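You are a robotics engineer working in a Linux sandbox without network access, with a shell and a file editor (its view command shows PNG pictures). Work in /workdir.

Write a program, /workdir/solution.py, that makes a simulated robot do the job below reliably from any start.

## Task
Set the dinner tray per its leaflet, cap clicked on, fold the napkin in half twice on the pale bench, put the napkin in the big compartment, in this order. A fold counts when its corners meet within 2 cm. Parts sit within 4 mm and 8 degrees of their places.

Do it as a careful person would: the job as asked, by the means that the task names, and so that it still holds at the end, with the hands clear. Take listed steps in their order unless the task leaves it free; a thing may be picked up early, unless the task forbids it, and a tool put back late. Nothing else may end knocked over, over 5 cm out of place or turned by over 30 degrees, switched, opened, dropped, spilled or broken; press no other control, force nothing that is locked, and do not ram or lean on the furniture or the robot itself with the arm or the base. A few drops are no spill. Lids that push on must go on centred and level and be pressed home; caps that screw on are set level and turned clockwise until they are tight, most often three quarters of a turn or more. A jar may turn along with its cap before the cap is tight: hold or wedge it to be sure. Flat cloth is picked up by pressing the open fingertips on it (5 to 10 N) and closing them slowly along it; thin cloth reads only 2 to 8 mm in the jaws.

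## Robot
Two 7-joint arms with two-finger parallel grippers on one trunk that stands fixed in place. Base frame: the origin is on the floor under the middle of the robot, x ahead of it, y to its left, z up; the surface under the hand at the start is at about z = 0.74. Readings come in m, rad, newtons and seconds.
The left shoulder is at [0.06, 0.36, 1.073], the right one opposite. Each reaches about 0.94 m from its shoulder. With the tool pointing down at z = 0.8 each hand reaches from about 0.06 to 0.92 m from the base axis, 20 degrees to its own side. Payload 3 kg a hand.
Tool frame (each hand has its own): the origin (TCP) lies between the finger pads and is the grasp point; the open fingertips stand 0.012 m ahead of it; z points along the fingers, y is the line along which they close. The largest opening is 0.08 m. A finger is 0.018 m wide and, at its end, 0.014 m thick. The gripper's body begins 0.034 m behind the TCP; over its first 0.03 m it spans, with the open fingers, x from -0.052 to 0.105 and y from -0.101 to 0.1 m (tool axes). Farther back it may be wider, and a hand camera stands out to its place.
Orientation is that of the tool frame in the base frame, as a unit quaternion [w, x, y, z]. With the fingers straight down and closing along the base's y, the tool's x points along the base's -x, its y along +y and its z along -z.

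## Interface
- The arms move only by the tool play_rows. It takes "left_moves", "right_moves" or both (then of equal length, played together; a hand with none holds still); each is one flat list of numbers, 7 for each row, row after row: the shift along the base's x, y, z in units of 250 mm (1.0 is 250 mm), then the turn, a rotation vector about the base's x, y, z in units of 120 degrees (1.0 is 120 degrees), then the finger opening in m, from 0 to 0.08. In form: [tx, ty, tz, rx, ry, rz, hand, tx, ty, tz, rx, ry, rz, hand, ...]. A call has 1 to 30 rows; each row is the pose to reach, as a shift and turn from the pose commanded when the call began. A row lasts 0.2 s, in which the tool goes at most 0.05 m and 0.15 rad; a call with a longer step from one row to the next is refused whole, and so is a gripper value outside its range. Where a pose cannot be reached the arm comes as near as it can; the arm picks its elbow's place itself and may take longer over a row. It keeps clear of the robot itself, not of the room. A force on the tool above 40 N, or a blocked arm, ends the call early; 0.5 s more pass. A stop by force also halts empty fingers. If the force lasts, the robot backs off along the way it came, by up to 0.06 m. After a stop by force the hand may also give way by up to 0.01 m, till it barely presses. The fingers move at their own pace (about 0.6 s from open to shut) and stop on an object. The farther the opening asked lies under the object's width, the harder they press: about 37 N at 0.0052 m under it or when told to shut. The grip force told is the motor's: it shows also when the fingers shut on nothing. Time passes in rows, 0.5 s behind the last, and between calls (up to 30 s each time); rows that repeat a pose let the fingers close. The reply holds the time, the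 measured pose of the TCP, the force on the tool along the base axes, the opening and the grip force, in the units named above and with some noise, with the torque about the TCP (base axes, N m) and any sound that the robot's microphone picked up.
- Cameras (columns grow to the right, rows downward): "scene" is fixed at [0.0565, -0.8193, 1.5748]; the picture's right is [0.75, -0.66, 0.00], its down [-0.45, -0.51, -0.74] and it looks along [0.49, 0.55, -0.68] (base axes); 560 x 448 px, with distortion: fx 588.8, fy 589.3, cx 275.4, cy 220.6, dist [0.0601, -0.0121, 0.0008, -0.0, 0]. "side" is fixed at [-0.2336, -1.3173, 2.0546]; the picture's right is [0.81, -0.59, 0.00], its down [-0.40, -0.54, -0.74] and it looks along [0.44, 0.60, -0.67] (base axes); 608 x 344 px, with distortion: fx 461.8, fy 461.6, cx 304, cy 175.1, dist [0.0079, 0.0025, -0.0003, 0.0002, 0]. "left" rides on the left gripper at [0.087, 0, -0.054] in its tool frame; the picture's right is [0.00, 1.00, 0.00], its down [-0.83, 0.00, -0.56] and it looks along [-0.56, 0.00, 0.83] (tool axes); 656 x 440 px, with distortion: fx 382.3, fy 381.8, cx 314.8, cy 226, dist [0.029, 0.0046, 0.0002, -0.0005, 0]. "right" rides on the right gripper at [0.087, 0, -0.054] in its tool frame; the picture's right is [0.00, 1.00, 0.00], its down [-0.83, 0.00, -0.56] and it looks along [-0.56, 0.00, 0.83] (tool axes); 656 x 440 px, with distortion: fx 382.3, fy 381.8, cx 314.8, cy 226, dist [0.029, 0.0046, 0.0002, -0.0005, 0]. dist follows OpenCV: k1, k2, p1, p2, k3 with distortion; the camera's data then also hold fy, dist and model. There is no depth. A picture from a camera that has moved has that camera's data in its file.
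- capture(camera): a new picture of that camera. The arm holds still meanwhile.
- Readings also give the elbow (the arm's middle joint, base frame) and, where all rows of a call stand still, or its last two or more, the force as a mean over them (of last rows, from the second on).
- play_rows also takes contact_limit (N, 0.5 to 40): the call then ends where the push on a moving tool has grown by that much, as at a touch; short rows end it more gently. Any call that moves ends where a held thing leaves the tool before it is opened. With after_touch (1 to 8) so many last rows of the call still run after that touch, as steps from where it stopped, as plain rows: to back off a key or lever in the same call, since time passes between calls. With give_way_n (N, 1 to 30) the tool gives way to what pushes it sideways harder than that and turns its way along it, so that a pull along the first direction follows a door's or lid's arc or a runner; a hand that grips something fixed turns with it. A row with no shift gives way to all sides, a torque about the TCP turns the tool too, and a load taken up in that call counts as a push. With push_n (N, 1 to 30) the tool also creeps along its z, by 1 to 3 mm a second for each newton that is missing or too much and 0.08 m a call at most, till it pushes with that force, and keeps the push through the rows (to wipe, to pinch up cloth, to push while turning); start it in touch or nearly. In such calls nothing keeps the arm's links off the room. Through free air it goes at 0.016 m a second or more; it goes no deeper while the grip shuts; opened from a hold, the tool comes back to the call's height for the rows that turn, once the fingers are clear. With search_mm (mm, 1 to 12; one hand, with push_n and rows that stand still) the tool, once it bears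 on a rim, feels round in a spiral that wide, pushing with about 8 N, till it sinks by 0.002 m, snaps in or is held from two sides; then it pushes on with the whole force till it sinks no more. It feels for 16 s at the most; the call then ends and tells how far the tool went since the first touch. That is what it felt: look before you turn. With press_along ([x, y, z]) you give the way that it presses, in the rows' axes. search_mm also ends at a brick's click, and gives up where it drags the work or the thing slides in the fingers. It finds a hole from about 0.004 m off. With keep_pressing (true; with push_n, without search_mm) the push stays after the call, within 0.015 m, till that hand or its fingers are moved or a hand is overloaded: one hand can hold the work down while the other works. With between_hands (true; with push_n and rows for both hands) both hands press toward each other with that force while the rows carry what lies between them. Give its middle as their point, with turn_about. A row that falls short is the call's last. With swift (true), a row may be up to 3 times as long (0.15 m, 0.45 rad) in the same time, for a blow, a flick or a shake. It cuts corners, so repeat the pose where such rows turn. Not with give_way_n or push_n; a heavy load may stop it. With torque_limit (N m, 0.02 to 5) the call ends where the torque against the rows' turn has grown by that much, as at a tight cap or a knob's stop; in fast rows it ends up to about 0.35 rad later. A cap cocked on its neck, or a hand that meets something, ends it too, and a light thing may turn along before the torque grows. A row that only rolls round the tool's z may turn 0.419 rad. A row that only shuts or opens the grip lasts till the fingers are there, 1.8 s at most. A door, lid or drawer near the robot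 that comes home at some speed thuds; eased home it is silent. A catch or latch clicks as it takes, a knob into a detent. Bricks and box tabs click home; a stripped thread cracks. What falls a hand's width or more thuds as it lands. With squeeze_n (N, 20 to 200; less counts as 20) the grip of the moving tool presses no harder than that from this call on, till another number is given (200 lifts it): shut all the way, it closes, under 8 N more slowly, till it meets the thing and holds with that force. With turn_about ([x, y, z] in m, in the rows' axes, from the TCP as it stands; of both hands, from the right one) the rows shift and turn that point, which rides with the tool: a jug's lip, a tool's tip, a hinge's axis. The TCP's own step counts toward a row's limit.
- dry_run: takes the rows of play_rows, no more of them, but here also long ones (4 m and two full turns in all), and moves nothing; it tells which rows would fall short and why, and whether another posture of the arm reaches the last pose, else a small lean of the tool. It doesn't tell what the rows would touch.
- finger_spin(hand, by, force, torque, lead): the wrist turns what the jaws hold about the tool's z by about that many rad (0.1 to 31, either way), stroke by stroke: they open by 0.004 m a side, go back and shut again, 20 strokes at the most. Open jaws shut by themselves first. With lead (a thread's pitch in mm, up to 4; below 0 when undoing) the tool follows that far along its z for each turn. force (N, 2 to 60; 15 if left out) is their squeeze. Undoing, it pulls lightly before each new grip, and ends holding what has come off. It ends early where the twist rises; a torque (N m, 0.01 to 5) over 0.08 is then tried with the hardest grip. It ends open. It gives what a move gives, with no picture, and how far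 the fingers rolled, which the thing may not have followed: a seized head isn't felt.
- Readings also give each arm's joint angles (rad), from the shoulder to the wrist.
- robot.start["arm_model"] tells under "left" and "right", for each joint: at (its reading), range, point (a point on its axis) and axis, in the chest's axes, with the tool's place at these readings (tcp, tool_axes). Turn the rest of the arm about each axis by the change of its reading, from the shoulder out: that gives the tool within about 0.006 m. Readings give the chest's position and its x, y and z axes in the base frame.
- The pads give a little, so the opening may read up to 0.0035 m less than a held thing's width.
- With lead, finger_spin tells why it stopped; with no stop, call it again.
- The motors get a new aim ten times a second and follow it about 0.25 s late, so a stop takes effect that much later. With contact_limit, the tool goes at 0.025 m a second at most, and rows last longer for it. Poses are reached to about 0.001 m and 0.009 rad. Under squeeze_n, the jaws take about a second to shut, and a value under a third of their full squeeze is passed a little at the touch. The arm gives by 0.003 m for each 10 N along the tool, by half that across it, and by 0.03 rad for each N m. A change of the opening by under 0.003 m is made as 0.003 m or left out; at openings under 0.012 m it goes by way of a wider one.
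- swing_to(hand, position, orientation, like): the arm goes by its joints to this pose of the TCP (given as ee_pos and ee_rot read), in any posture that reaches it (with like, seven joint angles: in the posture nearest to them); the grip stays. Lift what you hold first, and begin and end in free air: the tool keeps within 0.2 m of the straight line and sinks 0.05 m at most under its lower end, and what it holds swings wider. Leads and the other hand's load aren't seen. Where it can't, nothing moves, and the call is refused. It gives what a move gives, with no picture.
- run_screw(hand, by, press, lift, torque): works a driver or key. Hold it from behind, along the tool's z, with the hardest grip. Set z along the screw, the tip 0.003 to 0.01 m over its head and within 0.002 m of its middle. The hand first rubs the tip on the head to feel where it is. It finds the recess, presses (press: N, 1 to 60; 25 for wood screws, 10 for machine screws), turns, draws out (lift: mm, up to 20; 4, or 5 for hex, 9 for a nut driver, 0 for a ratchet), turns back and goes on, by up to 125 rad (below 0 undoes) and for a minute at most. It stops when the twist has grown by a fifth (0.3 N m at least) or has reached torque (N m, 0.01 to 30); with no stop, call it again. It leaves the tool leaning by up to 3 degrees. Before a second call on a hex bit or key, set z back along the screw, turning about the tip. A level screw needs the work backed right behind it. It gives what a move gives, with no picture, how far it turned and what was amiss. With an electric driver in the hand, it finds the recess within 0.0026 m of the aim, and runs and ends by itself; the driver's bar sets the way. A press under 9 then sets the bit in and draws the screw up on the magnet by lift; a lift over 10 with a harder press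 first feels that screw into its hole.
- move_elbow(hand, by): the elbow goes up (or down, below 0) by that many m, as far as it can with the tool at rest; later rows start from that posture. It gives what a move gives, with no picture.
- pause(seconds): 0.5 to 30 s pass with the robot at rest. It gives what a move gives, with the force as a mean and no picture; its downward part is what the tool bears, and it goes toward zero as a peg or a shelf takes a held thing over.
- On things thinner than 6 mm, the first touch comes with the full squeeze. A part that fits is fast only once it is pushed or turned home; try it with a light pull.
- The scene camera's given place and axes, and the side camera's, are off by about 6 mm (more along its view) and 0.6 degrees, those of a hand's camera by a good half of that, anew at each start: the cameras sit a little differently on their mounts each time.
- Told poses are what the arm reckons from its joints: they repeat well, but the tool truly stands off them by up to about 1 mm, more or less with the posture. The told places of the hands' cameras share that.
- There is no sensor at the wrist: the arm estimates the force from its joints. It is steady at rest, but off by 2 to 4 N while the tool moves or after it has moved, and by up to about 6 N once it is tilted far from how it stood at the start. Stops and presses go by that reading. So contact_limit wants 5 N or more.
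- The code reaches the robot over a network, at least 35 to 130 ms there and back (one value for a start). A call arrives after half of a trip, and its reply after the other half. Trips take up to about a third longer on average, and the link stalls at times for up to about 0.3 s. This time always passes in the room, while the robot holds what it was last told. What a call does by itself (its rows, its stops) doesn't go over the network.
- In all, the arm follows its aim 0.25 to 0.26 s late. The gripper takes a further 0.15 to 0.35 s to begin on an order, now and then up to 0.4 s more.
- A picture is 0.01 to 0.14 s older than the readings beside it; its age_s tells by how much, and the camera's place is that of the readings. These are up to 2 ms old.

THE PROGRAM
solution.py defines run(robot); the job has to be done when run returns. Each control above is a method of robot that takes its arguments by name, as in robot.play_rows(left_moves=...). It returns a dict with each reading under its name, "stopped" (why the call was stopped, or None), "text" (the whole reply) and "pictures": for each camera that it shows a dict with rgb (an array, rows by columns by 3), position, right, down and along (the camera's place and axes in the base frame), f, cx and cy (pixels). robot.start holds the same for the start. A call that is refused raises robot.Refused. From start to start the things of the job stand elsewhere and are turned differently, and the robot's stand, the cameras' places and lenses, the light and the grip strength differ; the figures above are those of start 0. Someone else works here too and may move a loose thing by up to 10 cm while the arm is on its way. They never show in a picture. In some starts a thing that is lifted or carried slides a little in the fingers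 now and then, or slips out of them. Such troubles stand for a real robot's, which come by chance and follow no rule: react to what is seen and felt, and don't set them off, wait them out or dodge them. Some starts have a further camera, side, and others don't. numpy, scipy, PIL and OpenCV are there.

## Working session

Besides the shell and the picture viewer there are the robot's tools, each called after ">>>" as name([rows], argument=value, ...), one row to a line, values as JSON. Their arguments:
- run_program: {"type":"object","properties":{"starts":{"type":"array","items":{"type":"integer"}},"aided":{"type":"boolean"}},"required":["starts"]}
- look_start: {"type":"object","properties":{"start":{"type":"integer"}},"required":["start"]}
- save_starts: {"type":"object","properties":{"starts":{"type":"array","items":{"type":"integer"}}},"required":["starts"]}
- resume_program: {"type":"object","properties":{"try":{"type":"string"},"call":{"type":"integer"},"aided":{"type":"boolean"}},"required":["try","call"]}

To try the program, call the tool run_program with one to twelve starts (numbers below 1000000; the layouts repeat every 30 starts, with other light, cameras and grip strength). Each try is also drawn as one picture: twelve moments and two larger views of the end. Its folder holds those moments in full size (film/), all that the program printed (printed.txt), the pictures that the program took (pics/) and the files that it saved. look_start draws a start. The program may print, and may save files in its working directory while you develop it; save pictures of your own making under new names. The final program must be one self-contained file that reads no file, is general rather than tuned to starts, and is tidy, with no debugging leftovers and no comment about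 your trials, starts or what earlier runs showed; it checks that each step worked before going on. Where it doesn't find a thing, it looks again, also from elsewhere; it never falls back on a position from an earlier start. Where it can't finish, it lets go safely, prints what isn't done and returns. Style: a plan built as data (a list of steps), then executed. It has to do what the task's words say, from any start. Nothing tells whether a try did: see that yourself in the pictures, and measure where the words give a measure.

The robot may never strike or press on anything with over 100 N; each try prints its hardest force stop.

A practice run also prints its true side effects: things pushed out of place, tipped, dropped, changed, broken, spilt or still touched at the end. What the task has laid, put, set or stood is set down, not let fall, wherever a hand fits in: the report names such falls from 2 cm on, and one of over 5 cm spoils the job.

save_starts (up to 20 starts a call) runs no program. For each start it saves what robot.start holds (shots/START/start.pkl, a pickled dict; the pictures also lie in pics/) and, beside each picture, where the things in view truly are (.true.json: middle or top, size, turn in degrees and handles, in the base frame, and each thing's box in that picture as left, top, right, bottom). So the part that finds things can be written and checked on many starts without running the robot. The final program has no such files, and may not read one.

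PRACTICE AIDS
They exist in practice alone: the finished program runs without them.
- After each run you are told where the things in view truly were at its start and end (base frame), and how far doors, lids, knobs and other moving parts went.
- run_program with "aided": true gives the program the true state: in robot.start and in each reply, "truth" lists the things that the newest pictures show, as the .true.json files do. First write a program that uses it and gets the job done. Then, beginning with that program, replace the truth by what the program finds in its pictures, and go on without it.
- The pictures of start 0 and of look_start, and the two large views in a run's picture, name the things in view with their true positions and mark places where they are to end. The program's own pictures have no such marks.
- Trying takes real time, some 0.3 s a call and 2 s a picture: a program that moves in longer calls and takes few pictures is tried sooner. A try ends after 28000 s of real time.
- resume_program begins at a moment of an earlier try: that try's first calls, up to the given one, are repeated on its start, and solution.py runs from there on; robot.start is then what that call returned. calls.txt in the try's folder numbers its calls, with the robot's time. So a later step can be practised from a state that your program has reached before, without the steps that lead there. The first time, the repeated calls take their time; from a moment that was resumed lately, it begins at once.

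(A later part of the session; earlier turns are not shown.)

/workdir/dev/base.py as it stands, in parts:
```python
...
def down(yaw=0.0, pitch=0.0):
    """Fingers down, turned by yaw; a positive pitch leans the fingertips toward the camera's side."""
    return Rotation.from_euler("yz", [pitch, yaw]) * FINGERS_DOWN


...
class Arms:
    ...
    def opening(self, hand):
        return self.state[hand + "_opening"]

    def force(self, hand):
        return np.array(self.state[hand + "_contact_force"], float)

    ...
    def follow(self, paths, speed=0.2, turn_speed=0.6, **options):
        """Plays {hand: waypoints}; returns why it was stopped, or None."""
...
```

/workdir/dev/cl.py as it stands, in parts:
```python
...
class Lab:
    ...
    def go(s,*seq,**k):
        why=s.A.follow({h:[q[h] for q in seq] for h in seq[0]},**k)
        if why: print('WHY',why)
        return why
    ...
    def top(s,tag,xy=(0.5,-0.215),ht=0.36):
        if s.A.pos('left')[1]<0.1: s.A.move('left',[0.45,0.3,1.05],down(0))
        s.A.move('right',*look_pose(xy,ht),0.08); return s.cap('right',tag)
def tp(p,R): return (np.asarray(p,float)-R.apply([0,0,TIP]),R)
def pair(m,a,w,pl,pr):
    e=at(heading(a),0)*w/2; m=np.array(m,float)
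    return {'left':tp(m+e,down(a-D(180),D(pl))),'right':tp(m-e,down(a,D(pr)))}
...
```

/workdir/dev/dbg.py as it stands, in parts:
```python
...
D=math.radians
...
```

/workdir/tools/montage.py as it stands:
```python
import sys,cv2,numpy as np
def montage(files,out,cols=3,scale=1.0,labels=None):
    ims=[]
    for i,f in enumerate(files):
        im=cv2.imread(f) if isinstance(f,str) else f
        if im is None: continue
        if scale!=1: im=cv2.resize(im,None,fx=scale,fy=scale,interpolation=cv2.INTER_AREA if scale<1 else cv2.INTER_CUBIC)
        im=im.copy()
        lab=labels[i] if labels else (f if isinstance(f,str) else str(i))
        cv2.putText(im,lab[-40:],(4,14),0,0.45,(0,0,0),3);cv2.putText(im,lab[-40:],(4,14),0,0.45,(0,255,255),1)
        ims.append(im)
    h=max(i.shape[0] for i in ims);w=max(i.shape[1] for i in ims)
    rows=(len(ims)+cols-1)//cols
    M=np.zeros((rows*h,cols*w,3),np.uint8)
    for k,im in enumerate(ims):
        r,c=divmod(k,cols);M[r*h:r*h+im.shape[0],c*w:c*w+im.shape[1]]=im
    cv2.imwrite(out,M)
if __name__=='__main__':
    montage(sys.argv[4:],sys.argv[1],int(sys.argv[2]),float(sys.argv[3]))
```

>>> run_program(starts=[0,1,3,4], aided=true)

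```text
start 0: the program ran to its end; ended at 98 s after 51 calls; force stops 3, the hardest at 43 N; side effects: none; picture: runs/018_start0/film.png
truly, at the start (base frame, m): tea cup middle [0.459, 0.168, 0.78], turned -90.0 degrees; dipping dish middle [0.459, 0.086, 0.757], turned -90.0 degrees; vinegar flask middle [0.459, 0.01, 0.779], turned -90.0 degrees; tea cup lid middle [0.537, 0.128, 0.758], turned -90.0 degrees; walnut chopstick middle [0.37, 0.088, 0.759], turned -90.0 degrees; walnut chopstick middle [0.404, 0.088, 0.759], turned -90.0 degrees; flask cap middle [0.537, 0.038, 0.754], turned -90.0 degrees; napkin middle [0.672, 0.264, 0.757], its own corners [[0.613, 0.327, 0.741], [0.594, 0.187, 0.741], [0.751, 0.198, 0.741], [0.734, 0.344, 0.741]], 25% lying open; pale bench top [0.696, -0.25, 0.74], turned -90.0 degrees; big compartment top [0.576, -0.525, 0.745], turned -90.0 degrees; bamboo peg middle [0.597, 0.525, 0.791], turned -90.0 degrees; bamboo peg middle [0.553, 0.525, 0.791], turned -90.0 degrees; bamboo peg middle [0.509, 0.525, 0.791], turned -90.0 degrees; chopstick cup middle [0.686, 0.548, 0.79], turned -90.0 degrees; bamboo peg middle [0.597, 0.57, 0.791], turned -90.0 degrees; bamboo peg middle [0.465, 0.525, 0.791], turned -90.0 degrees
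truly, at the end (base frame, m): tea cup middle [0.459, 0.168, 0.78], turned -90.0 degrees; dipping dish middle [0.459, 0.086, 0.757], turned -90.0 degrees; vinegar flask middle [0.46, 0.009, 0.779], turned -88.0 degrees; tea cup lid middle [0.537, 0.128, 0.758], turned -90.0 degrees; walnut chopstick middle [0.37, 0.088, 0.759], turned -90.0 degrees; walnut chopstick middle [0.404, 0.088, 0.759], turned -90.0 degrees; flask cap middle [0.537, 0.038, 0.754], turned -90.0 degrees; napkin middle [0.514, -0.15, 0.755], its own corners [[0.531, -0.228, 0.741], [0.431, -0.237, 0.754], [0.453, -0.053, 0.756], [0.5, -0.142, 0.744]], 24% lying open; pale bench top [0.696, -0.25, 0.74], turned -90.0 degrees; big compartment top [0.576, -0.525, 0.745], turned -90.0 degrees; dinner tray middle [0.521, -0.525, 0.748], turned -90.0 degrees; dinner tray leaflet middle [0.873, -0.265, 0.873], turned -94.0 degrees; grey prep tray middle [0.462, 0.088, 0.748], turned -90.0 degrees

start 1: the program ran to its end; ended at 104 s after 51 calls; force stops 0; side effects: none; picture: runs/018_start1/film.png
truly, at the start (base frame, m): tea cup middle [0.444, 0.179, 0.78], turned -92.0 degrees; dipping dish middle [0.441, 0.097, 0.757], turned -92.0 degrees; vinegar flask middle [0.439, 0.021, 0.779], turned -92.0 degrees; tea cup lid middle [0.52, 0.137, 0.758], turned -92.0 degrees; walnut chopstick middle [0.352, 0.102, 0.759], turned -92.0 degrees; walnut chopstick middle [0.386, 0.101, 0.759], turned -92.0 degrees; flask cap middle [0.518, 0.047, 0.754], turned -92.0 degrees; napkin middle [0.672, 0.264, 0.757], its own corners [[0.613, 0.327, 0.741], [0.594, 0.187, 0.741], [0.751, 0.198, 0.741], [0.734, 0.344, 0.741]], 25% lying open; pale bench top [0.696, -0.25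, 0.74], turned -90.0 degrees; big compartment top [0.576, -0.525, 0.745], turned -90.0 degrees; grey prep tray middle [0.444, 0.099, 0.748], turned -92.0 degrees; bamboo peg middle [0.553, 0.525, 0.791], turned -90.0 degrees; bamboo peg middle [0.597, 0.525, 0.791], turned -90.0 degrees; bamboo peg middle [0.509, 0.525, 0.791], turned -90.0 degrees; bamboo peg middle [0.465, 0.525, 0.791], turned -90.0 degrees; dinner tray leaflet middle [0.876, -0.372, 0.873], turned -92.0 degrees
truly, at the end (base frame, m): tea cup middle [0.444, 0.179, 0.78], turned -92.0 degrees; dipping dish middle [0.441, 0.097, 0.757], turned -92.0 degrees; vinegar flask middle [0.439, 0.021, 0.779], turned -92.0 degrees; tea cup lid middle [0.52, 0.137, 0.758], turned -92.0 degrees; walnut chopstick middle [0.352, 0.102, 0.759], turned -92.0 degrees; walnut chopstick middle [0.386, 0.101, 0.759], turned -92.0 degrees; flask cap middle [0.518, 0.047, 0.754], turned -92.0 degrees; napkin middle [0.46, -0.265, 0.753], its own corners [[0.539, -0.23, 0.748], [0.496, -0.292, 0.741], [0.432, -0.302, 0.741], [0.438, -0.373, 0.741]], 29% lying open; pale bench top [0.696, -0.25, 0.74], turned -90.0 degrees; big compartment top [0.57, -0.534, 0.745], turned -88.0 degrees; bamboo peg middle [0.465, 0.525, 0.791], turned -90.0 degrees; bamboo peg middle [0.509, 0.525, 0.791], turned -90.0 degrees; bamboo peg middle [0.553, 0.525, 0.791], turned -90.0 degrees; grey prep tray middle [0.444, 0.099, 0.748], turned -92.0 degrees; bamboo peg middle [0.597, 0.525, 0.791], turned -90.0 degrees; bamboo peg middle [0.465, 0.57, 0.791], turned -90.0 degrees

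start 3: the program ran to its end; ended at 111 s after 51 calls; force stops 0; side effects: none; picture: runs/018_start3/film.png
truly, at the start (base frame, m): tea cup middle [0.434, 0.193, 0.78], turned -90.0 degrees; dipping dish middle [0.434, 0.111, 0.757], turned -90.0 degrees; vinegar flask middle [0.433, 0.035, 0.779], turned -90.0 degrees; tea cup lid middle [0.512, 0.152, 0.758], turned -90.0 degrees; walnut chopstick middle [0.345, 0.113, 0.759], turned -90.0 degrees; walnut chopstick middle [0.379, 0.113, 0.759], turned -90.0 degrees; flask cap middle [0.511, 0.062, 0.754], turned -90.0 degrees; napkin middle [0.672, 0.265, 0.757], its own corners [[0.613, 0.327, 0.741], [0.594, 0.187, 0.741], [0.751, 0.199, 0.741], [0.734, 0.344, 0.741]], 25% lying open; pale bench top [0.696, -0.25, 0.74], turned -90.0 degrees; big compartment top [0.576, -0.525, 0.745], turned -90.0 degrees; dinner tray leaflet middle [0.826, -0.26, 0.873], turned -95.0 degrees; grey prep tray middle [0.437, 0.113, 0.748], turned -90.0 degrees; bamboo peg middle [0.509, 0.525, 0.791], turned -90.0 degrees; bamboo peg middle [0.553, 0.525, 0.791], turned -90.0 degrees; bamboo peg middle [0.465, 0.525, 0.791], turned -90.0 degrees; bamboo peg middle [0.597, 0.525, 0.791], turned -90.0 degrees
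truly, at the end (base frame, m): tea cup middle [0.434, 0.193, 0.78], turned -90.0 degrees; dipping dish middle [0.434, 0.111, 0.757], turned -90.0 degrees; vinegar flask middle [0.433, 0.035, 0.779], turned -90.0 degrees; tea cup lid middle [0.512, 0.152, 0.758], turned -90.0 degrees; walnut chopstick middle [0.345, 0.113, 0.759], turned -90.0 degrees; walnut chopstick middle [0.379, 0.113, 0.759], turned -90.0 degrees; flask cap middle [0.511, 0.062, 0.754], turned -90.0 degrees; napkin middle [0.454, -0.444, 0.763], its own corners [[0.397, -0.4, 0.757], [0.403, -0.532, 0.746], [0.382, -0.481, 0.756], [0.498, -0.303, 0.741]], 28% lying open; pale bench top [0.696, -0.25, 0.74], turned -90.0 degrees; big compartment top [0.555, -0.534, 0.745], turned -86.0 degrees; dinner tray leaflet middle [0.826, -0.26, 0.873], turned -95.0 degrees; bamboo peg middle [0.465, 0.525, 0.791], turned -90.0 degrees; bamboo peg middle [0.509, 0.525, 0.791], turned -90.0 degrees; bamboo peg middle [0.553, 0.525, 0.791], turned -90.0 degrees; grey prep tray middle [0.437, 0.113, 0.748], turned -90.0 degrees; bamboo peg middle [0.597, 0.525, 0.791], turned -90.0 degrees

start 4: the program ran to its end; ended at 95 s after 50 calls; force stops 2, the hardest at 42 N; side effects: none; picture: runs/018_start4/film.png
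truly, at the start (base frame, m): tea cup middle [0.45, 0.169, 0.78], turned -92.0 degrees; dipping dish middle [0.447, 0.087, 0.757], turned -92.0 degrees; vinegar flask middle [0.444, 0.012, 0.779], turned -92.0 degrees; tea cup lid middle [0.526, 0.127, 0.758], turned -92.0 degrees; walnut chopstick middle [0.358, 0.093, 0.759], turned -92.0 degrees; walnut chopstick middle [0.392, 0.091, 0.759], turned -92.0 degrees; flask cap middle [0.523, 0.037, 0.754], turned -92.0 degrees; napkin middle [0.672, 0.264, 0.757], its own corners [[0.613, 0.327, 0.741], [0.594, 0.187, 0.741], [0.751, 0.198, 0.741], [0.734, 0.344, 0.741]], 25% lying open; pale bench top [0.696, -0.25, 0.74], turned -90.0 degrees; big compartment top [0.576, -0.525, 0.745], turned -90.0 degrees; grey prep tray middle [0.45, 0.089, 0.748], turned -92.0 degrees; dinner tray leaflet middle [0.847, -0.306, 0.873], turned -97.0 degrees; dinner tray middle [0.521, -0.525, 0.748], turned -90.0 degrees; bamboo peg middle [0.509, 0.525, 0.791], turned -90.0 degrees; bamboo peg middle [0.465, 0.525, 0.791], turned -90.0 degrees; bamboo peg middle [0.553, 0.525, 0.791], turned -90.0 degrees
truly, at the end (base frame, m): tea cup middle [0.45, 0.169, 0.78], turned -92.0 degrees; dipping dish middle [0.447, 0.087, 0.757], turned -92.0 degrees; vinegar flask middle [0.444, 0.012, 0.779], turned -92.0 degrees; tea cup lid middle [0.526, 0.127, 0.758], turned -92.0 degrees; walnut chopstick middle [0.358, 0.093, 0.759], turned -92.0 degrees; walnut chopstick middle [0.392, 0.091, 0.759], turned -92.0 degrees; flask cap middle [0.523, 0.037, 0.754], turned -92.0 degrees; napkin middle [0.368, -0.271, 0.755], its own corners [[0.42, -0.311, 0.741], [0.416, -0.288, 0.741], [0.371, -0.285, 0.741], [0.374, -0.266, 0.758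]], 16% lying open; pale bench top [0.696, -0.25, 0.74], turned -90.0 degrees; big compartment top [0.576, -0.525, 0.745], turned -90.0 degrees; dinner tray leaflet middle [0.847, -0.306, 0.873], turned -97.0 degrees; dinner tray middle [0.521, -0.525, 0.748], turned -90.0 degrees; grey prep tray middle [0.45, 0.089, 0.748], turned -92.0 degrees
```

```bash
cd /workdir; cat > tools/nap.sh <<'E'
#!/bin/bash
for d in "$@"; do echo == $d; grep -E "NAP|GRIP|WHY|^w|tips|^T |force on the tool above|40 N" runs/$d/log.txt | grep -v "NAP  " | grep -v "^  #.*stops so far" | sed 's/array//g; s/np.float64//g; s/0\.\([0-9]\)/.\1/g; s/, /,/g' | cut -c1-200; done
E
chmod +x tools/nap.sh; tools/nap.sh 018_start{0,1,3,4} | grep -v heap; for s in 0 1 3 4; do ls runs/018_start$s/pics/*.png | grep -v /000_ | sed -n '2,4p;6,7p;10p'; done | xargs python3 tools/montage.py view/a.png 6 0.36
```

```text
== 018_start0
GRIP [(.0021,36.9,([.6087,.2021,.7418]))]
NAP drawn ([[.563,.326,.741],[.661,.037,.755],[.777,.211,.741],[.751,.344,.741]],.8,.44) d03 189 d12 210 d01 305 d02 243 d13 320 d23 136
GRIP [(.0033,6.1,([.5967,.3219,.7422])),(.0,1.1,([.6855,.0565,.7463]))]
NAP pinched ([[.579,.329,.74],[.676,.041,.746],[.777,.211,.741],[.754,.345,.741]],.798,.41) d03 176 d12 198 d01 304 d02 230 d13 314 d23 136
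w0 .279905199825597
NAP hang ([[.373,-.054,1.02],[.29,-.132,.776],[.422,.008,.745],[.305,-.007,.899]],1.068,.13) d03 147 d12 195 d01 269 d02 286 d13 176 d23 194
NAP before ([[.493,-.052,.78],[.334,-.126,.773],[.441,.0,.775],[.481,-.01,.751]],.824,.27) d03 52 d12 165 d01 176 d02 74 d13 189 d23 48
WHY fell short
NAP down ([[.523,-.062,.758],[.335,-.126,.773],[.44,.0,.775],[.484,-.01,.756]],.809,.27) d03 65 d12 164 d01 199 d02 105 d13 190 d23 49
tips [ .501  -.0672  .7956] [ .43   -.2733  .7963]
NAP fold1 ([[.515,-.064,.746],[.334,-.126,.773],[.441,.0,.775],[.49,-.01,.766]],.784,.29) d03 63 d12 165 d01 193 d02 102 d13 195 d23 51
w2 .03699471811339208
GRIP [(.0039,1.6,([ .5501,-.092 , .7432])),(.0,27.5,([ .4415,-.0538, .7677]))]
NAP pinched2 ([[.511,-.066,.756],[.335,-.128,.774],[.439,.0,.776],[.529,-.02,.761]],.789,.26) d03 50 d12 165 d01 187 d02 100 d13 222 d23 93
WHY fell short
NAP hang2 ([[.508,-.065,.758],[.334,-.13,.774],[.438,.0,.775],[.526,-.019,.76]],.791,.25) d03 49 d12 166 d01 186 d02 97 d13 222 d23 91
WHY stopped in row 11 (right hand): the force on the tool passed its limit at 43 N (the readings are from after the stop) (hand on the other arm); the commanded pose is now the measured one
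WHY stopped in row 8 (left hand): the force on the tool passed its limit at 40 N (the readings are from after the stop) (hand on the other arm); the commanded pose is now the measured one
NAP before2 ([[.501,-.238,.754],[.423,-.232,.759],[.46,-.053,.753],[.512,-.18,.807]],.891,.2) d03 79 d12 183 d01 78 d02 189 d13 114 d23 147
WHY stopped in row 10 (left hand): the force on the tool passed its limit at 43 N (the readings are from after the stop) (hand on the other arm); the commanded pose is now the measured one
NAP down2 ([[.53,-.228,.741],[.431,-.238,.755],[.452,-.053,.755],[.497,-.144,.743]],.799,.22) d03 90 d12 186 d01 100 d02 192 d13 115 d23 102
tips [ .5101 -.0801  .7607] [ .4883 -.1421  .7684]
NAP fold2 ([[.531,-.228,.741],[.431,-.237,.754],[.453,-.053,.756],[.5,-.142,.744]],.796,.24) d03 91 d12 185 d01 101 d02 192 d13 118 d23 101
== 018_start1
GRIP [(.0022,38.5,([.6085,.2018,.7415]))]
NAP drawn ([[.548,.314,.741],[.654,.037,.755],[.775,.208,.741],[.753,.338,.741]],.799,.46) d03 206 d12 210 d01 297 d02 251 d13 317 d23 132
GRIP [(.0004,.1,([.5802,.3108,.7422])),(.0097,36.9,([.6778,.0575,.7457]))]
NAP pinched ([[.568,.321,.74],[.677,.043,.747],[.775,.208,.741],[.753,.338,.741]],.798,.42) d03 186 d12 192 d01 299 d02 236 d13 305 d23 132
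w0 .2714284700136113
NAP hang ([[.359,-.385,.785],[.348,-.366,1.049],[.32,-.386,.83],[.353,-.203,.741]],1.078,.19) d03 187 d12 222 d01 265 d02 60 d13 349 d23 206
NAP before ([[.376,-.388,.741],[.46,-.361,.799],[.447,-.37,.741],[.353,-.203,.741]],.831,.28) d03 186 d12 60 d01 106 d02 73 d13 199 d23 192
NAP down ([[.378,-.391,.741],[.501,-.401,.744],[.447,-.37,.741],[.353,-.203,.741]],.793,.28) d03 190 d12 62 d01 123 d02 72 d13 247 d23 192
tips [ .3627 -.1425  .752 ] [ .5066 -.394   .7566]
NAP fold1 ([[.379,-.399,.741],[.5,-.396,.741],[.447,-.37,.741],[.353,-.203,.741]],.794,.3) d03 198 d12 59 d01 121 d02 74 d13 243 d23 192
w2 .12731026005806323
WHY fell short
GRIP [(.0,3.1,([ .544 ,-.2731, .8046])),(.0032,6.2,([ .3782,-.3492, .7436]))]
NAP pinched2 ([[.379,-.368,.74],[.5,-.396,.741],[.447,-.37,.741],[.354,-.202,.741]],.793,.29) d03 168 d12 59 d01 124 d02 68 d13 243 d23 192
WHY fell short
NAP hang2 ([[.382,-.37,.741],[.5,-.396,.741],[.447,-.37,.741],[.354,-.202,.741]],.792,.29) d03 170 d12 59 d01 121 d02 65 d13 243 d23 192
NAP before2 ([[.511,-.247,.775],[.494,-.291,.741],[.432,-.302,.741],[.445,-.373,.741]],.818,.28) d03 146 d12 63 d01 58 d02 102 d13 96 d23 72
NAP down2 ([[.532,-.234,.744],[.496,-.292,.74],[.432,-.302,.741],[.444,-.373,.741]],.793,.29) d03 165 d12 65 d01 68 d02 121 d13 96 d23 72
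tips [ .5165 -.1515  .7528] [ .5169 -.2787  .7535]
NAP fold2 ([[.539,-.23,.748],[.496,-.292,.741],[.432,-.302,.741],[.438,-.373,.741]],.792,.29) d03 175 d12 65 d01 76 d02 129 d13 100 d23 71
== 018_start3
GRIP [(.0019,4.7,([.6083,.2021,.7418]))]
NAP drawn ([[.535,.311,.741],[.658,.037,.756],[.775,.212,.741],[.755,.343,.741]],.8,.49) d03 222 d12 211 d01 301 d02 260 d13 321 d23 133
GRIP [(.0002,.7,([.5675,.3093,.7418])),(.0024,9.2,([.6802,.059 ,.7458]))]
NAP pinched ([[.555,.318,.74],[.687,.044,.749],[.775,.212,.741],[.756,.343,.741]],.798,.44) d03 203 d12 190 d01 304 d02 244 d13 307 d23 132
w0 .2745231230494209
NAP hang ([[.309,-.372,.795],[.36,-.37,1.05],[.344,-.391,.829],[.352,-.213,.741]],1.076,.17) d03 173 d12 223 d01 260 d02 52 d13 347 d23 199
NAP before ([[.375,-.362,.749],[.469,-.37,.803],[.451,-.367,.741],[.356,-.209,.742]],.834,.24) d03 154 d12 65 d01 109 d02 77 d13 206 d23 184
NAP down ([[.376,-.362,.752],[.518,-.402,.75],[.451,-.367,.741],[.357,-.209,.743]],.797,.27) d03 154 d12 76 d01 148 d02 76 d13 251 d23 184
tips [ .3623 -.1441  .7514] [ .5123 -.3921  .7555]
NAP fold1 ([[.376,-.362,.752],[.522,-.399,.741],[.451,-.367,.741],[.357,-.209,.742]],.795,.29) d03 154 d12 78 d01 151 d02 76 d13 252 d23 184
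w2 .13056153864132405
GRIP [(.0035,8.5,([ .384 ,-.3249, .7448])),(.0035,5.3,([ .5154,-.3265, .7443]))]
NAP pinched2 ([[.376,-.336,.741],[.525,-.37,.741],[.455,-.373,.741],[.363,-.22,.745]],.781,.22) d03 117 d12 70 d01 153 d02 87 d13 221 d23 179
WHY fell short
NAP hang2 ([[.377,-.403,.987],[.535,-.413,.967],[.522,-.471,.929],[.368,-.434,.838]],1.035,.15) d03 152 d12 71 d01 160 d02 170 d13 212 d23 183
WHY fell short
WHY fell short
NAP before2 ([[.407,-.283,.946],[.496,-.367,.922],[.457,-.407,.883],[.384,-.298,.797]],.992,.13) d03 152 d12 68 d01 125 d02 148 d13 181 d23 157
NAP down2 ([[.414,-.395,.754],[.431,-.528,.746],[.4,-.481,.756],[.484,-.283,.741]],.793,.24) d03 133 d12 57 d01 134 d02 87 d13 251 d23 216
tips [ .4274 -.4008  .7582] [ .4279 -.5354  .7529]
NAP fold2 ([[.397,-.4,.757],[.403,-.532,.746],[.382,-.481,.756],[.498,-.303,.741]],.801,.28) d03 141 d12 56 d01 133 d02 82 d13 248 d23 213
== 018_start4
GRIP [(.0018,42.8,([.6096,.2022,.7417]))]
NAP drawn ([[.549,.32,.741],[.641,.041,.753],[.771,.207,.741],[.754,.342,.741]],.802,.45) d03 206 d12 211 d01 294 d02 249 d13 322 d23 136
GRIP [(.0021,43.1,([.5822,.3156,.7421])),(.0018,43.4,([.666 ,.0602,.7457]))]
NAP pinched ([[.565,.324,.74],[.656,.045,.741],[.771,.207,.741],[.756,.341,.741]],.802,.41) d03 192 d12 199 d01 293 d02 237 d13 312 d23 135
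w0 .2688290495352183
NAP hang ([[.355,-.052,1.014],[.352,-.369,1.041],[.36,-.322,.812],[.351,-.042,.847]],1.081,.11) d03 167 d12 234 d01 318 d02 337 d13 380 d23 282
NAP before ([[.488,-.049,.766],[.463,-.369,.794],[.421,-.321,.741],[.447,-.095,.756]],.832,.33) d03 62 d12 83 d01 322 d02 281 d13 277 d23 228
NAP down ([[.496,-.061,.74],[.469,-.371,.741],[.422,-.322,.741],[.456,-.108,.75]],.788,.34) d03 63 d12 68 d01 311 d02 271 d13 263 d23 217
tips [ .49   -.0699  .751 ] [ .4565 -.3589  .7516]
NAP fold1 ([[.491,-.061,.741],[.467,-.361,.741],[.421,-.321,.741],[.457,-.103,.753]],.787,.35) d03 55 d12 61 d01 301 d02 269 d13 258 d23 221
w2 .058541882410074186
GRIP [(.0064,12.6,([ .4823,-.1288, .7477])),(.0,33.5,([ .5489,-.1324, .7434]))]
NAP pinched2 ([[.504,-.089,.747],[.454,-.332,.741],[.412,-.302,.741],[.467,-.126,.742]],.784,.29) d03 53 d12 52 d01 248 d02 232 d13 206 d23 184
WHY fell short
NAP hang2 ([[.527,-.094,.757],[.45,-.327,.741],[.41,-.295,.741],[.468,-.128,.761]],.802,.28) d03 68 d12 51 d01 246 d02 233 d13 201 d23 178
WHY stopped in row 6 (right hand): the force on the tool passed its limit at 42 N (the readings are from after the stop) (hand on the other arm); the commanded pose is now the measured one
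NAP before2 ([[.497,-.233,.802],[.446,-.274,.741],[.403,-.246,.741],[.46,-.174,.802]],.844,.14) d03 70 d12 51 d01 89 d02 113 d13 118 d23 110
NAP down2 ([[.411,-.317,.747],[.42,-.289,.741],[.37,-.285,.74],[.371,-.262,.747]],.792,.14) d03 68 d12 50 d01 30 d02 52 d13 56 d23 24
tips [ .3707 -.2737  .7552] [ .373  -.341   .7529]
NAP fold2 ([[.42,-.311,.741],[.416,-.288,.741],[.371,-.285,.741],[.374,-.266,.758]],.799,.16) d03 67 d12 45 d01 23 d02 55 d13 50 d23 26
```

View /workdir/view/a.png

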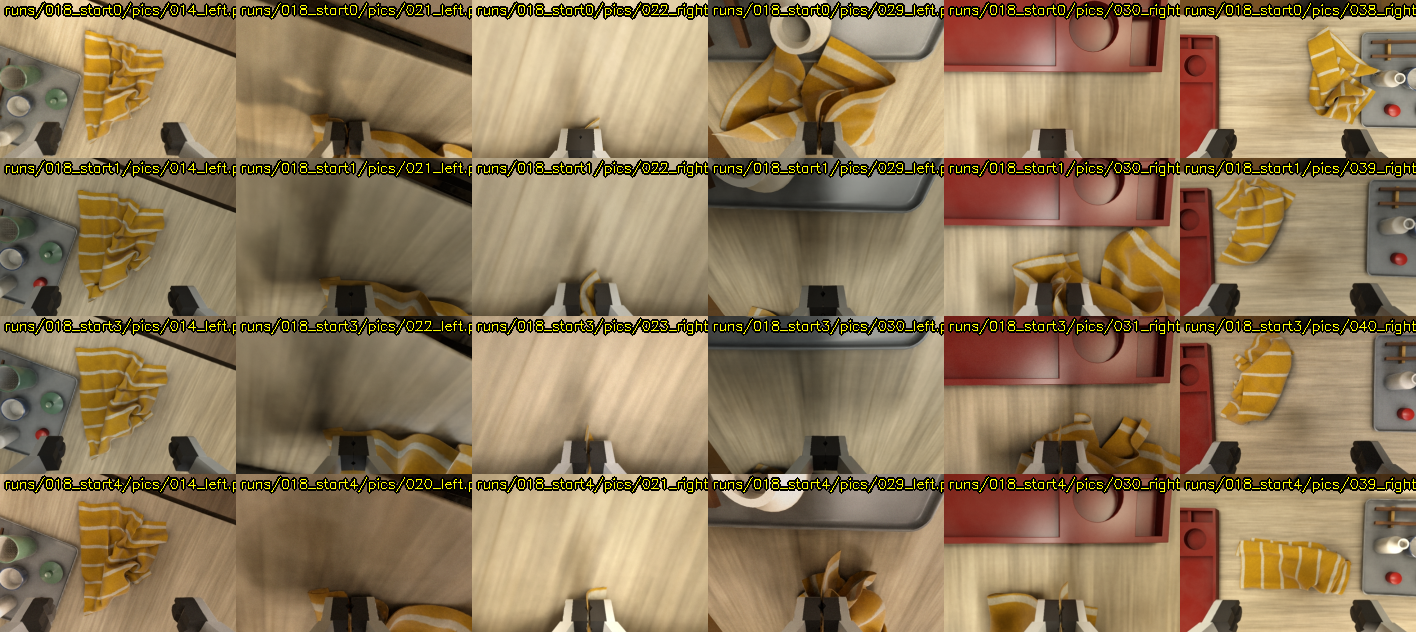

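```bash
cd /workdir; cat > solution.py <<'E'
import sys; sys.path.insert(0,'/workdir/dev')
from cl import *
def run(robot):
    L=Lab(robot); A=L.A; L.robot.verbose=False
    rng=np.random.default_rng(1)
    L.go(pair([0.5,-0.21,0.85],D(90),0.27,0,0))
    trials=[(op,push,roll) for roll in (0,1,-1) for op,push in [(.04,7),(.04,15),(.055,7),(.055,15),(.03,15),(.03,25)]]+[(.04,7,0),(.04,15,0),(.03,15,0),(.055,7,0)]
    for op,push,roll in trials:
        x=rng.uniform(0.42,0.57)
        Rr=Rotation.from_euler('y',D(roll))
        sp={h:(at((x,y),0),Rr*down(D(yaw))) for h,y,yaw in [('left',-0.08,-90),('right',-0.345,90)]}
        A.follow({h:[tp(at(p,0.765),R)+(op,),tp(at(p,0.75),R)] for h,(p,R) in sp.items()})
        tilt=lambda h: round(math.degrees(A.rot(h).apply([0,1,0])[2]),2)
        tq=lambda h: A.state[h+'_torque'][1]
        t0={h:(tilt(h),tq(h)) for h in sp}
        A.follow({h:[(None,)]*6 for h in sp},push_n=push)
        t1={h:(tilt(h),tq(h),A.force(h)[2]) for h in sp}
        A.follow({h:[(None,None,0)]*2 for h in sp},push_n=push)
        for h in sp: print('T',h,op,push,roll,'air',t0[h],'press',t1[h],'grip',A.opening(h),A.state[h+'_grasp_force'])
        A.follow({h:[(A.pos(h)+[0,0,0.004+push*0.0003],),(None,None,0.06),(A.pos(h)+[0,0,0.03],)] for h in sp})
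    L.top('end')
E
```

```text
(no output)
```

>>> resume_program(try="007_start3", call=27, aided=true)

```text
start 3: the program ran to its end; ended at 293 s after 92 calls; force stops 3, the hardest at 40 N; side effects: none; picture: runs/019_start3/film.png
truly, at the start (base frame, m): tea cup middle [0.434, 0.193, 0.78], turned -90.0 degrees; dipping dish middle [0.434, 0.111, 0.757], turned -90.0 degrees; vinegar flask middle [0.433, 0.035, 0.779], turned -90.0 degrees; tea cup lid middle [0.512, 0.152, 0.758], turned -90.0 degrees; walnut chopstick middle [0.345, 0.113, 0.759], turned -90.0 degrees; walnut chopstick middle [0.379, 0.113, 0.759], turned -90.0 degrees; flask cap middle [0.511, 0.062, 0.754], turned -90.0 degrees; napkin middle [0.672, 0.265, 0.757], its own corners [[0.613, 0.327, 0.741], [0.594, 0.187, 0.741], [0.751, 0.199, 0.741], [0.734, 0.344, 0.741]], 25% lying open; pale bench top [0.696, -0.25, 0.74], turned -90.0 degrees; big compartment top [0.576, -0.525, 0.745], turned -90.0 degrees; dinner tray leaflet middle [0.826, -0.26, 0.873], turned -95.0 degrees; grey prep tray middle [0.437, 0.113, 0.748], turned -90.0 degrees; bamboo peg middle [0.509, 0.525, 0.791], turned -90.0 degrees; bamboo peg middle [0.553, 0.525, 0.791], turned -90.0 degrees; bamboo peg middle [0.465, 0.525, 0.791], turned -90.0 degrees; bamboo peg middle [0.597, 0.525, 0.791], turned -90.0 degrees
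truly, at the end (base frame, m): tea cup middle [0.434, 0.193, 0.78], turned -90.0 degrees; dipping dish middle [0.434, 0.111, 0.757], turned -90.0 degrees; vinegar flask middle [0.433, 0.035, 0.779], turned -90.0 degrees; tea cup lid middle [0.512, 0.152, 0.758], turned -90.0 degrees; walnut chopstick middle [0.345, 0.113, 0.759], turned -90.0 degrees; walnut chopstick middle [0.379, 0.113, 0.759], turned -90.0 degrees; flask cap middle [0.511, 0.062, 0.754], turned -90.0 degrees; napkin middle [0.504, -0.226, 0.744], its own corners [[0.425, -0.036, 0.741], [0.367, -0.343, 0.741], [0.599, -0.4, 0.753], [0.648, -0.096, 0.741]], 74% lying open; pale bench top [0.696, -0.25, 0.74], turned -90.0 degrees; big compartment top [0.576, -0.525, 0.745], turned -90.0 degrees; dinner tray leaflet middle [0.826, -0.26, 0.873], turned -95.0 degrees; bamboo peg middle [0.465, 0.525, 0.791], turned -90.0 degrees; bamboo peg middle [0.509, 0.525, 0.791], turned -90.0 degrees; bamboo peg middle [0.553, 0.525, 0.791], turned -90.0 degrees; grey prep tray middle [0.437, 0.113, 0.748], turned -90.0 degrees; bamboo peg middle [0.597, 0.525, 0.791], turned -90.0 degrees
```

```bash
cd /workdir; ls; ls runs | tail -30; grep "^T " runs/019_start3/log.txt
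```

```text
dev
pics
runs
shots
solution.py
start0
tools
view
006_start5
006_start7
006_start8
006_start9
007_start27
007_start3
007_start9
008_start3
009_start0
010_start0
010_start10
010_start2
010_start20
010_start7
010_start9
011_start3
012_start3
013_start3
014_start0
014_start1
014_start2
014_start3
015_start1
016_start3
017_start3
018_start0
018_start1
018_start3
018_start4
019_start3
T left 0.04 7 0 air (-0.08, 0.07) press (-0.08, 0.18, np.float64(2.8)) grip 0.0013 41.0
T right 0.04 7 0 air (-0.24, 0.22) press (-0.08, 0.25, np.float64(3.6)) grip 0.0028 4.3
T left 0.04 15 0 air (-0.4, 0.12) press (0.0, -0.08, np.float64(14.4)) grip 0.0024 8.0
T right 0.04 15 0 air (-0.24, -0.01) press (-0.16, 0.19, np.float64(15.5)) grip 0.0028 7.4
T left 0.055 7 0 air (0.0, 0.11) press (0.0, 0.11, np.float64(7.8)) grip 0.0025 41.2
T right 0.055 7 0 air (0.08, 0.07) press (0.16, 0.16, np.float64(3.2)) grip 0.0022 34.3
T left 0.055 15 0 air (-0.08, -0.09) press (0.08, 0.21, np.float64(14.9)) grip 0.002 31.6
T right 0.055 15 0 air (-0.08, 0.1) press (0.24, 0.28, np.float64(14.4)) grip 0.0029 5.7
T left 0.03 15 0 air (0.08, -0.16) press (0.16, 0.37, np.float64(15.6)) grip 0.0024 40.8
T right 0.03 15 0 air (-0.08, 0.21) press (-0.16, -0.03, np.float64(7.1)) grip 0.002 4.0
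T left 0.03 25 0 air (0.0, 0.01) press (0.08, 0.38, np.float64(23.8)) grip 0.0028 5.5
T right 0.03 25 0 air (-0.0, -0.12) press (-0.0, 0.14, np.float64(23.3)) grip 0.002 3.9
T left 0.04 7 1 air (-0.65, -0.03) press (-0.49, -0.11, np.float64(4.8)) grip 0.0026 41.3
T right 0.04 7 1 air (0.97, 0.07) press (0.65, -0.06, np.float64(5.4)) grip 0.0018 41.2
T left 0.04 15 1 air (-1.05, 0.02) press (-0.16, -0.15, np.float64(14.3)) grip 0.0023 10.5
T right 0.04 15 1 air (1.22, -0.19) press (0.24, -0.31, np.float64(15.3)) grip 0.0022 10.2
T left 0.055 7 1 air (-1.3, 0.19) press (-1.3, 0.01, np.float64(2.9)) grip 0.0019 41.0
T right 0.055 7 1 air (0.89, -0.05) press (0.24, -0.31, np.float64(6.2)) grip 0.002 39.7
T left 0.055 15 1 air (-0.97, 0.14) press (-0.08, -0.31, np.float64(13.3)) grip 0.0016 41.2
T right 0.055 15 1 air (1.05, -0.02) press (0.24, -0.25, np.float64(13.7)) grip 0.0248 0.1
T left 0.03 15 1 air (-0.81, -0.01) press (-0.16, -0.13, np.float64(12.2)) grip 0.0036 41.0
T right 0.03 15 1 air (1.05, 0.09) press (0.32, -0.45, np.float64(15.3)) grip 0.0018 5.4
T left 0.03 25 1 air (-0.57, 0.14) press (0.0, -0.03, np.float64(26.0)) grip 0.002 2.8
T right 0.03 25 1 air (0.81, -0.07) press (0.57, 0.04, np.float64(17.8)) grip 0.0022 6.8
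T left 0.04 7 -1 air (1.13, -0.02) press (1.13, 0.16, np.float64(1.7)) grip 0.0 32.0
T right 0.04 7 -1 air (-0.89, -0.02) press (-0.65, 0.32, np.float64(10.9)) grip 0.0026 41.8
T left 0.04 15 -1 air (0.97, 0.14) press (0.57, 0.3, np.float64(14.2)) grip 0.0028 6.0
T right 0.04 15 -1 air (-0.89, -0.05) press (-0.4, 0.64, np.float64(14.7)) grip 0.0022 10.0
T left 0.055 7 -1 air (1.13, 0.02) press (0.97, 0.14, np.float64(4.5)) grip 0.0018 41.6
T right 0.055 7 -1 air (-0.81, 0.07) press (-0.81, 0.16, np.float64(0.7)) grip 0.0026 40.4
T left 0.055 15 -1 air (1.05, -0.04) press (0.32, -0.04, np.float64(1.6)) grip 0.0028 33.0
T right 0.055 15 -1 air (-1.22, 0.17) press (-0.16, 0.0, np.float64(1.2)) grip 0.0026 40.6
T left 0.03 15 -1 air (0.97, 0.02) press (0.81, 0.21, np.float64(13.7)) grip 0.0006 2.9
T right 0.03 15 -1 air (-0.97, 0.14) press (-0.49, 0.53, np.float64(18.4)) grip 0.0018 9.3
T left 0.03 25 -1 air (0.97, 0.15) press (1.05, 0.16, np.float64(23.6)) grip 0.0028 8.5
T right 0.03 25 -1 air (-1.22, 0.15) press (-0.73, 0.76, np.float64(27.9)) grip 0.003 10.7
T left 0.04 7 0 air (0.08, 0.1) press (0.08, 0.1, np.float64(2.9)) grip 0.0024 7.5
T right 0.04 7 0 air (-0.41, 0.11) press (-0.57, -0.01, np.float64(1.9)) grip 0.002 41.2
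T left 0.04 15 0 air (0.16, 0.09) press (0.08, 0.28, np.float64(12.3)) grip 0.0032 5.1
T right 0.04 15 0 air (-0.16, 0.03) press (-0.08, 0.26, np.float64(14.3)) grip 0.0023 8.0
T left 0.03 15 0 air (0.08, 0.14) press (-0.08, 0.47, np.float64(13.4)) grip 0.0024 5.8
T right 0.03 15 0 air (0.16, -0.04) press (-0.08, 0.3, np.float64(13.2)) grip 0.0025 5.2
T left 0.055 7 0 air (0.0, 0.08) press (0.0, -0.06, np.float64(3.0)) grip 0.0026 41.2
T right 0.055 7 0 air (0.08, -0.01) press (0.08, 0.25, np.float64(8.5)) grip 0.0036 9.7
```

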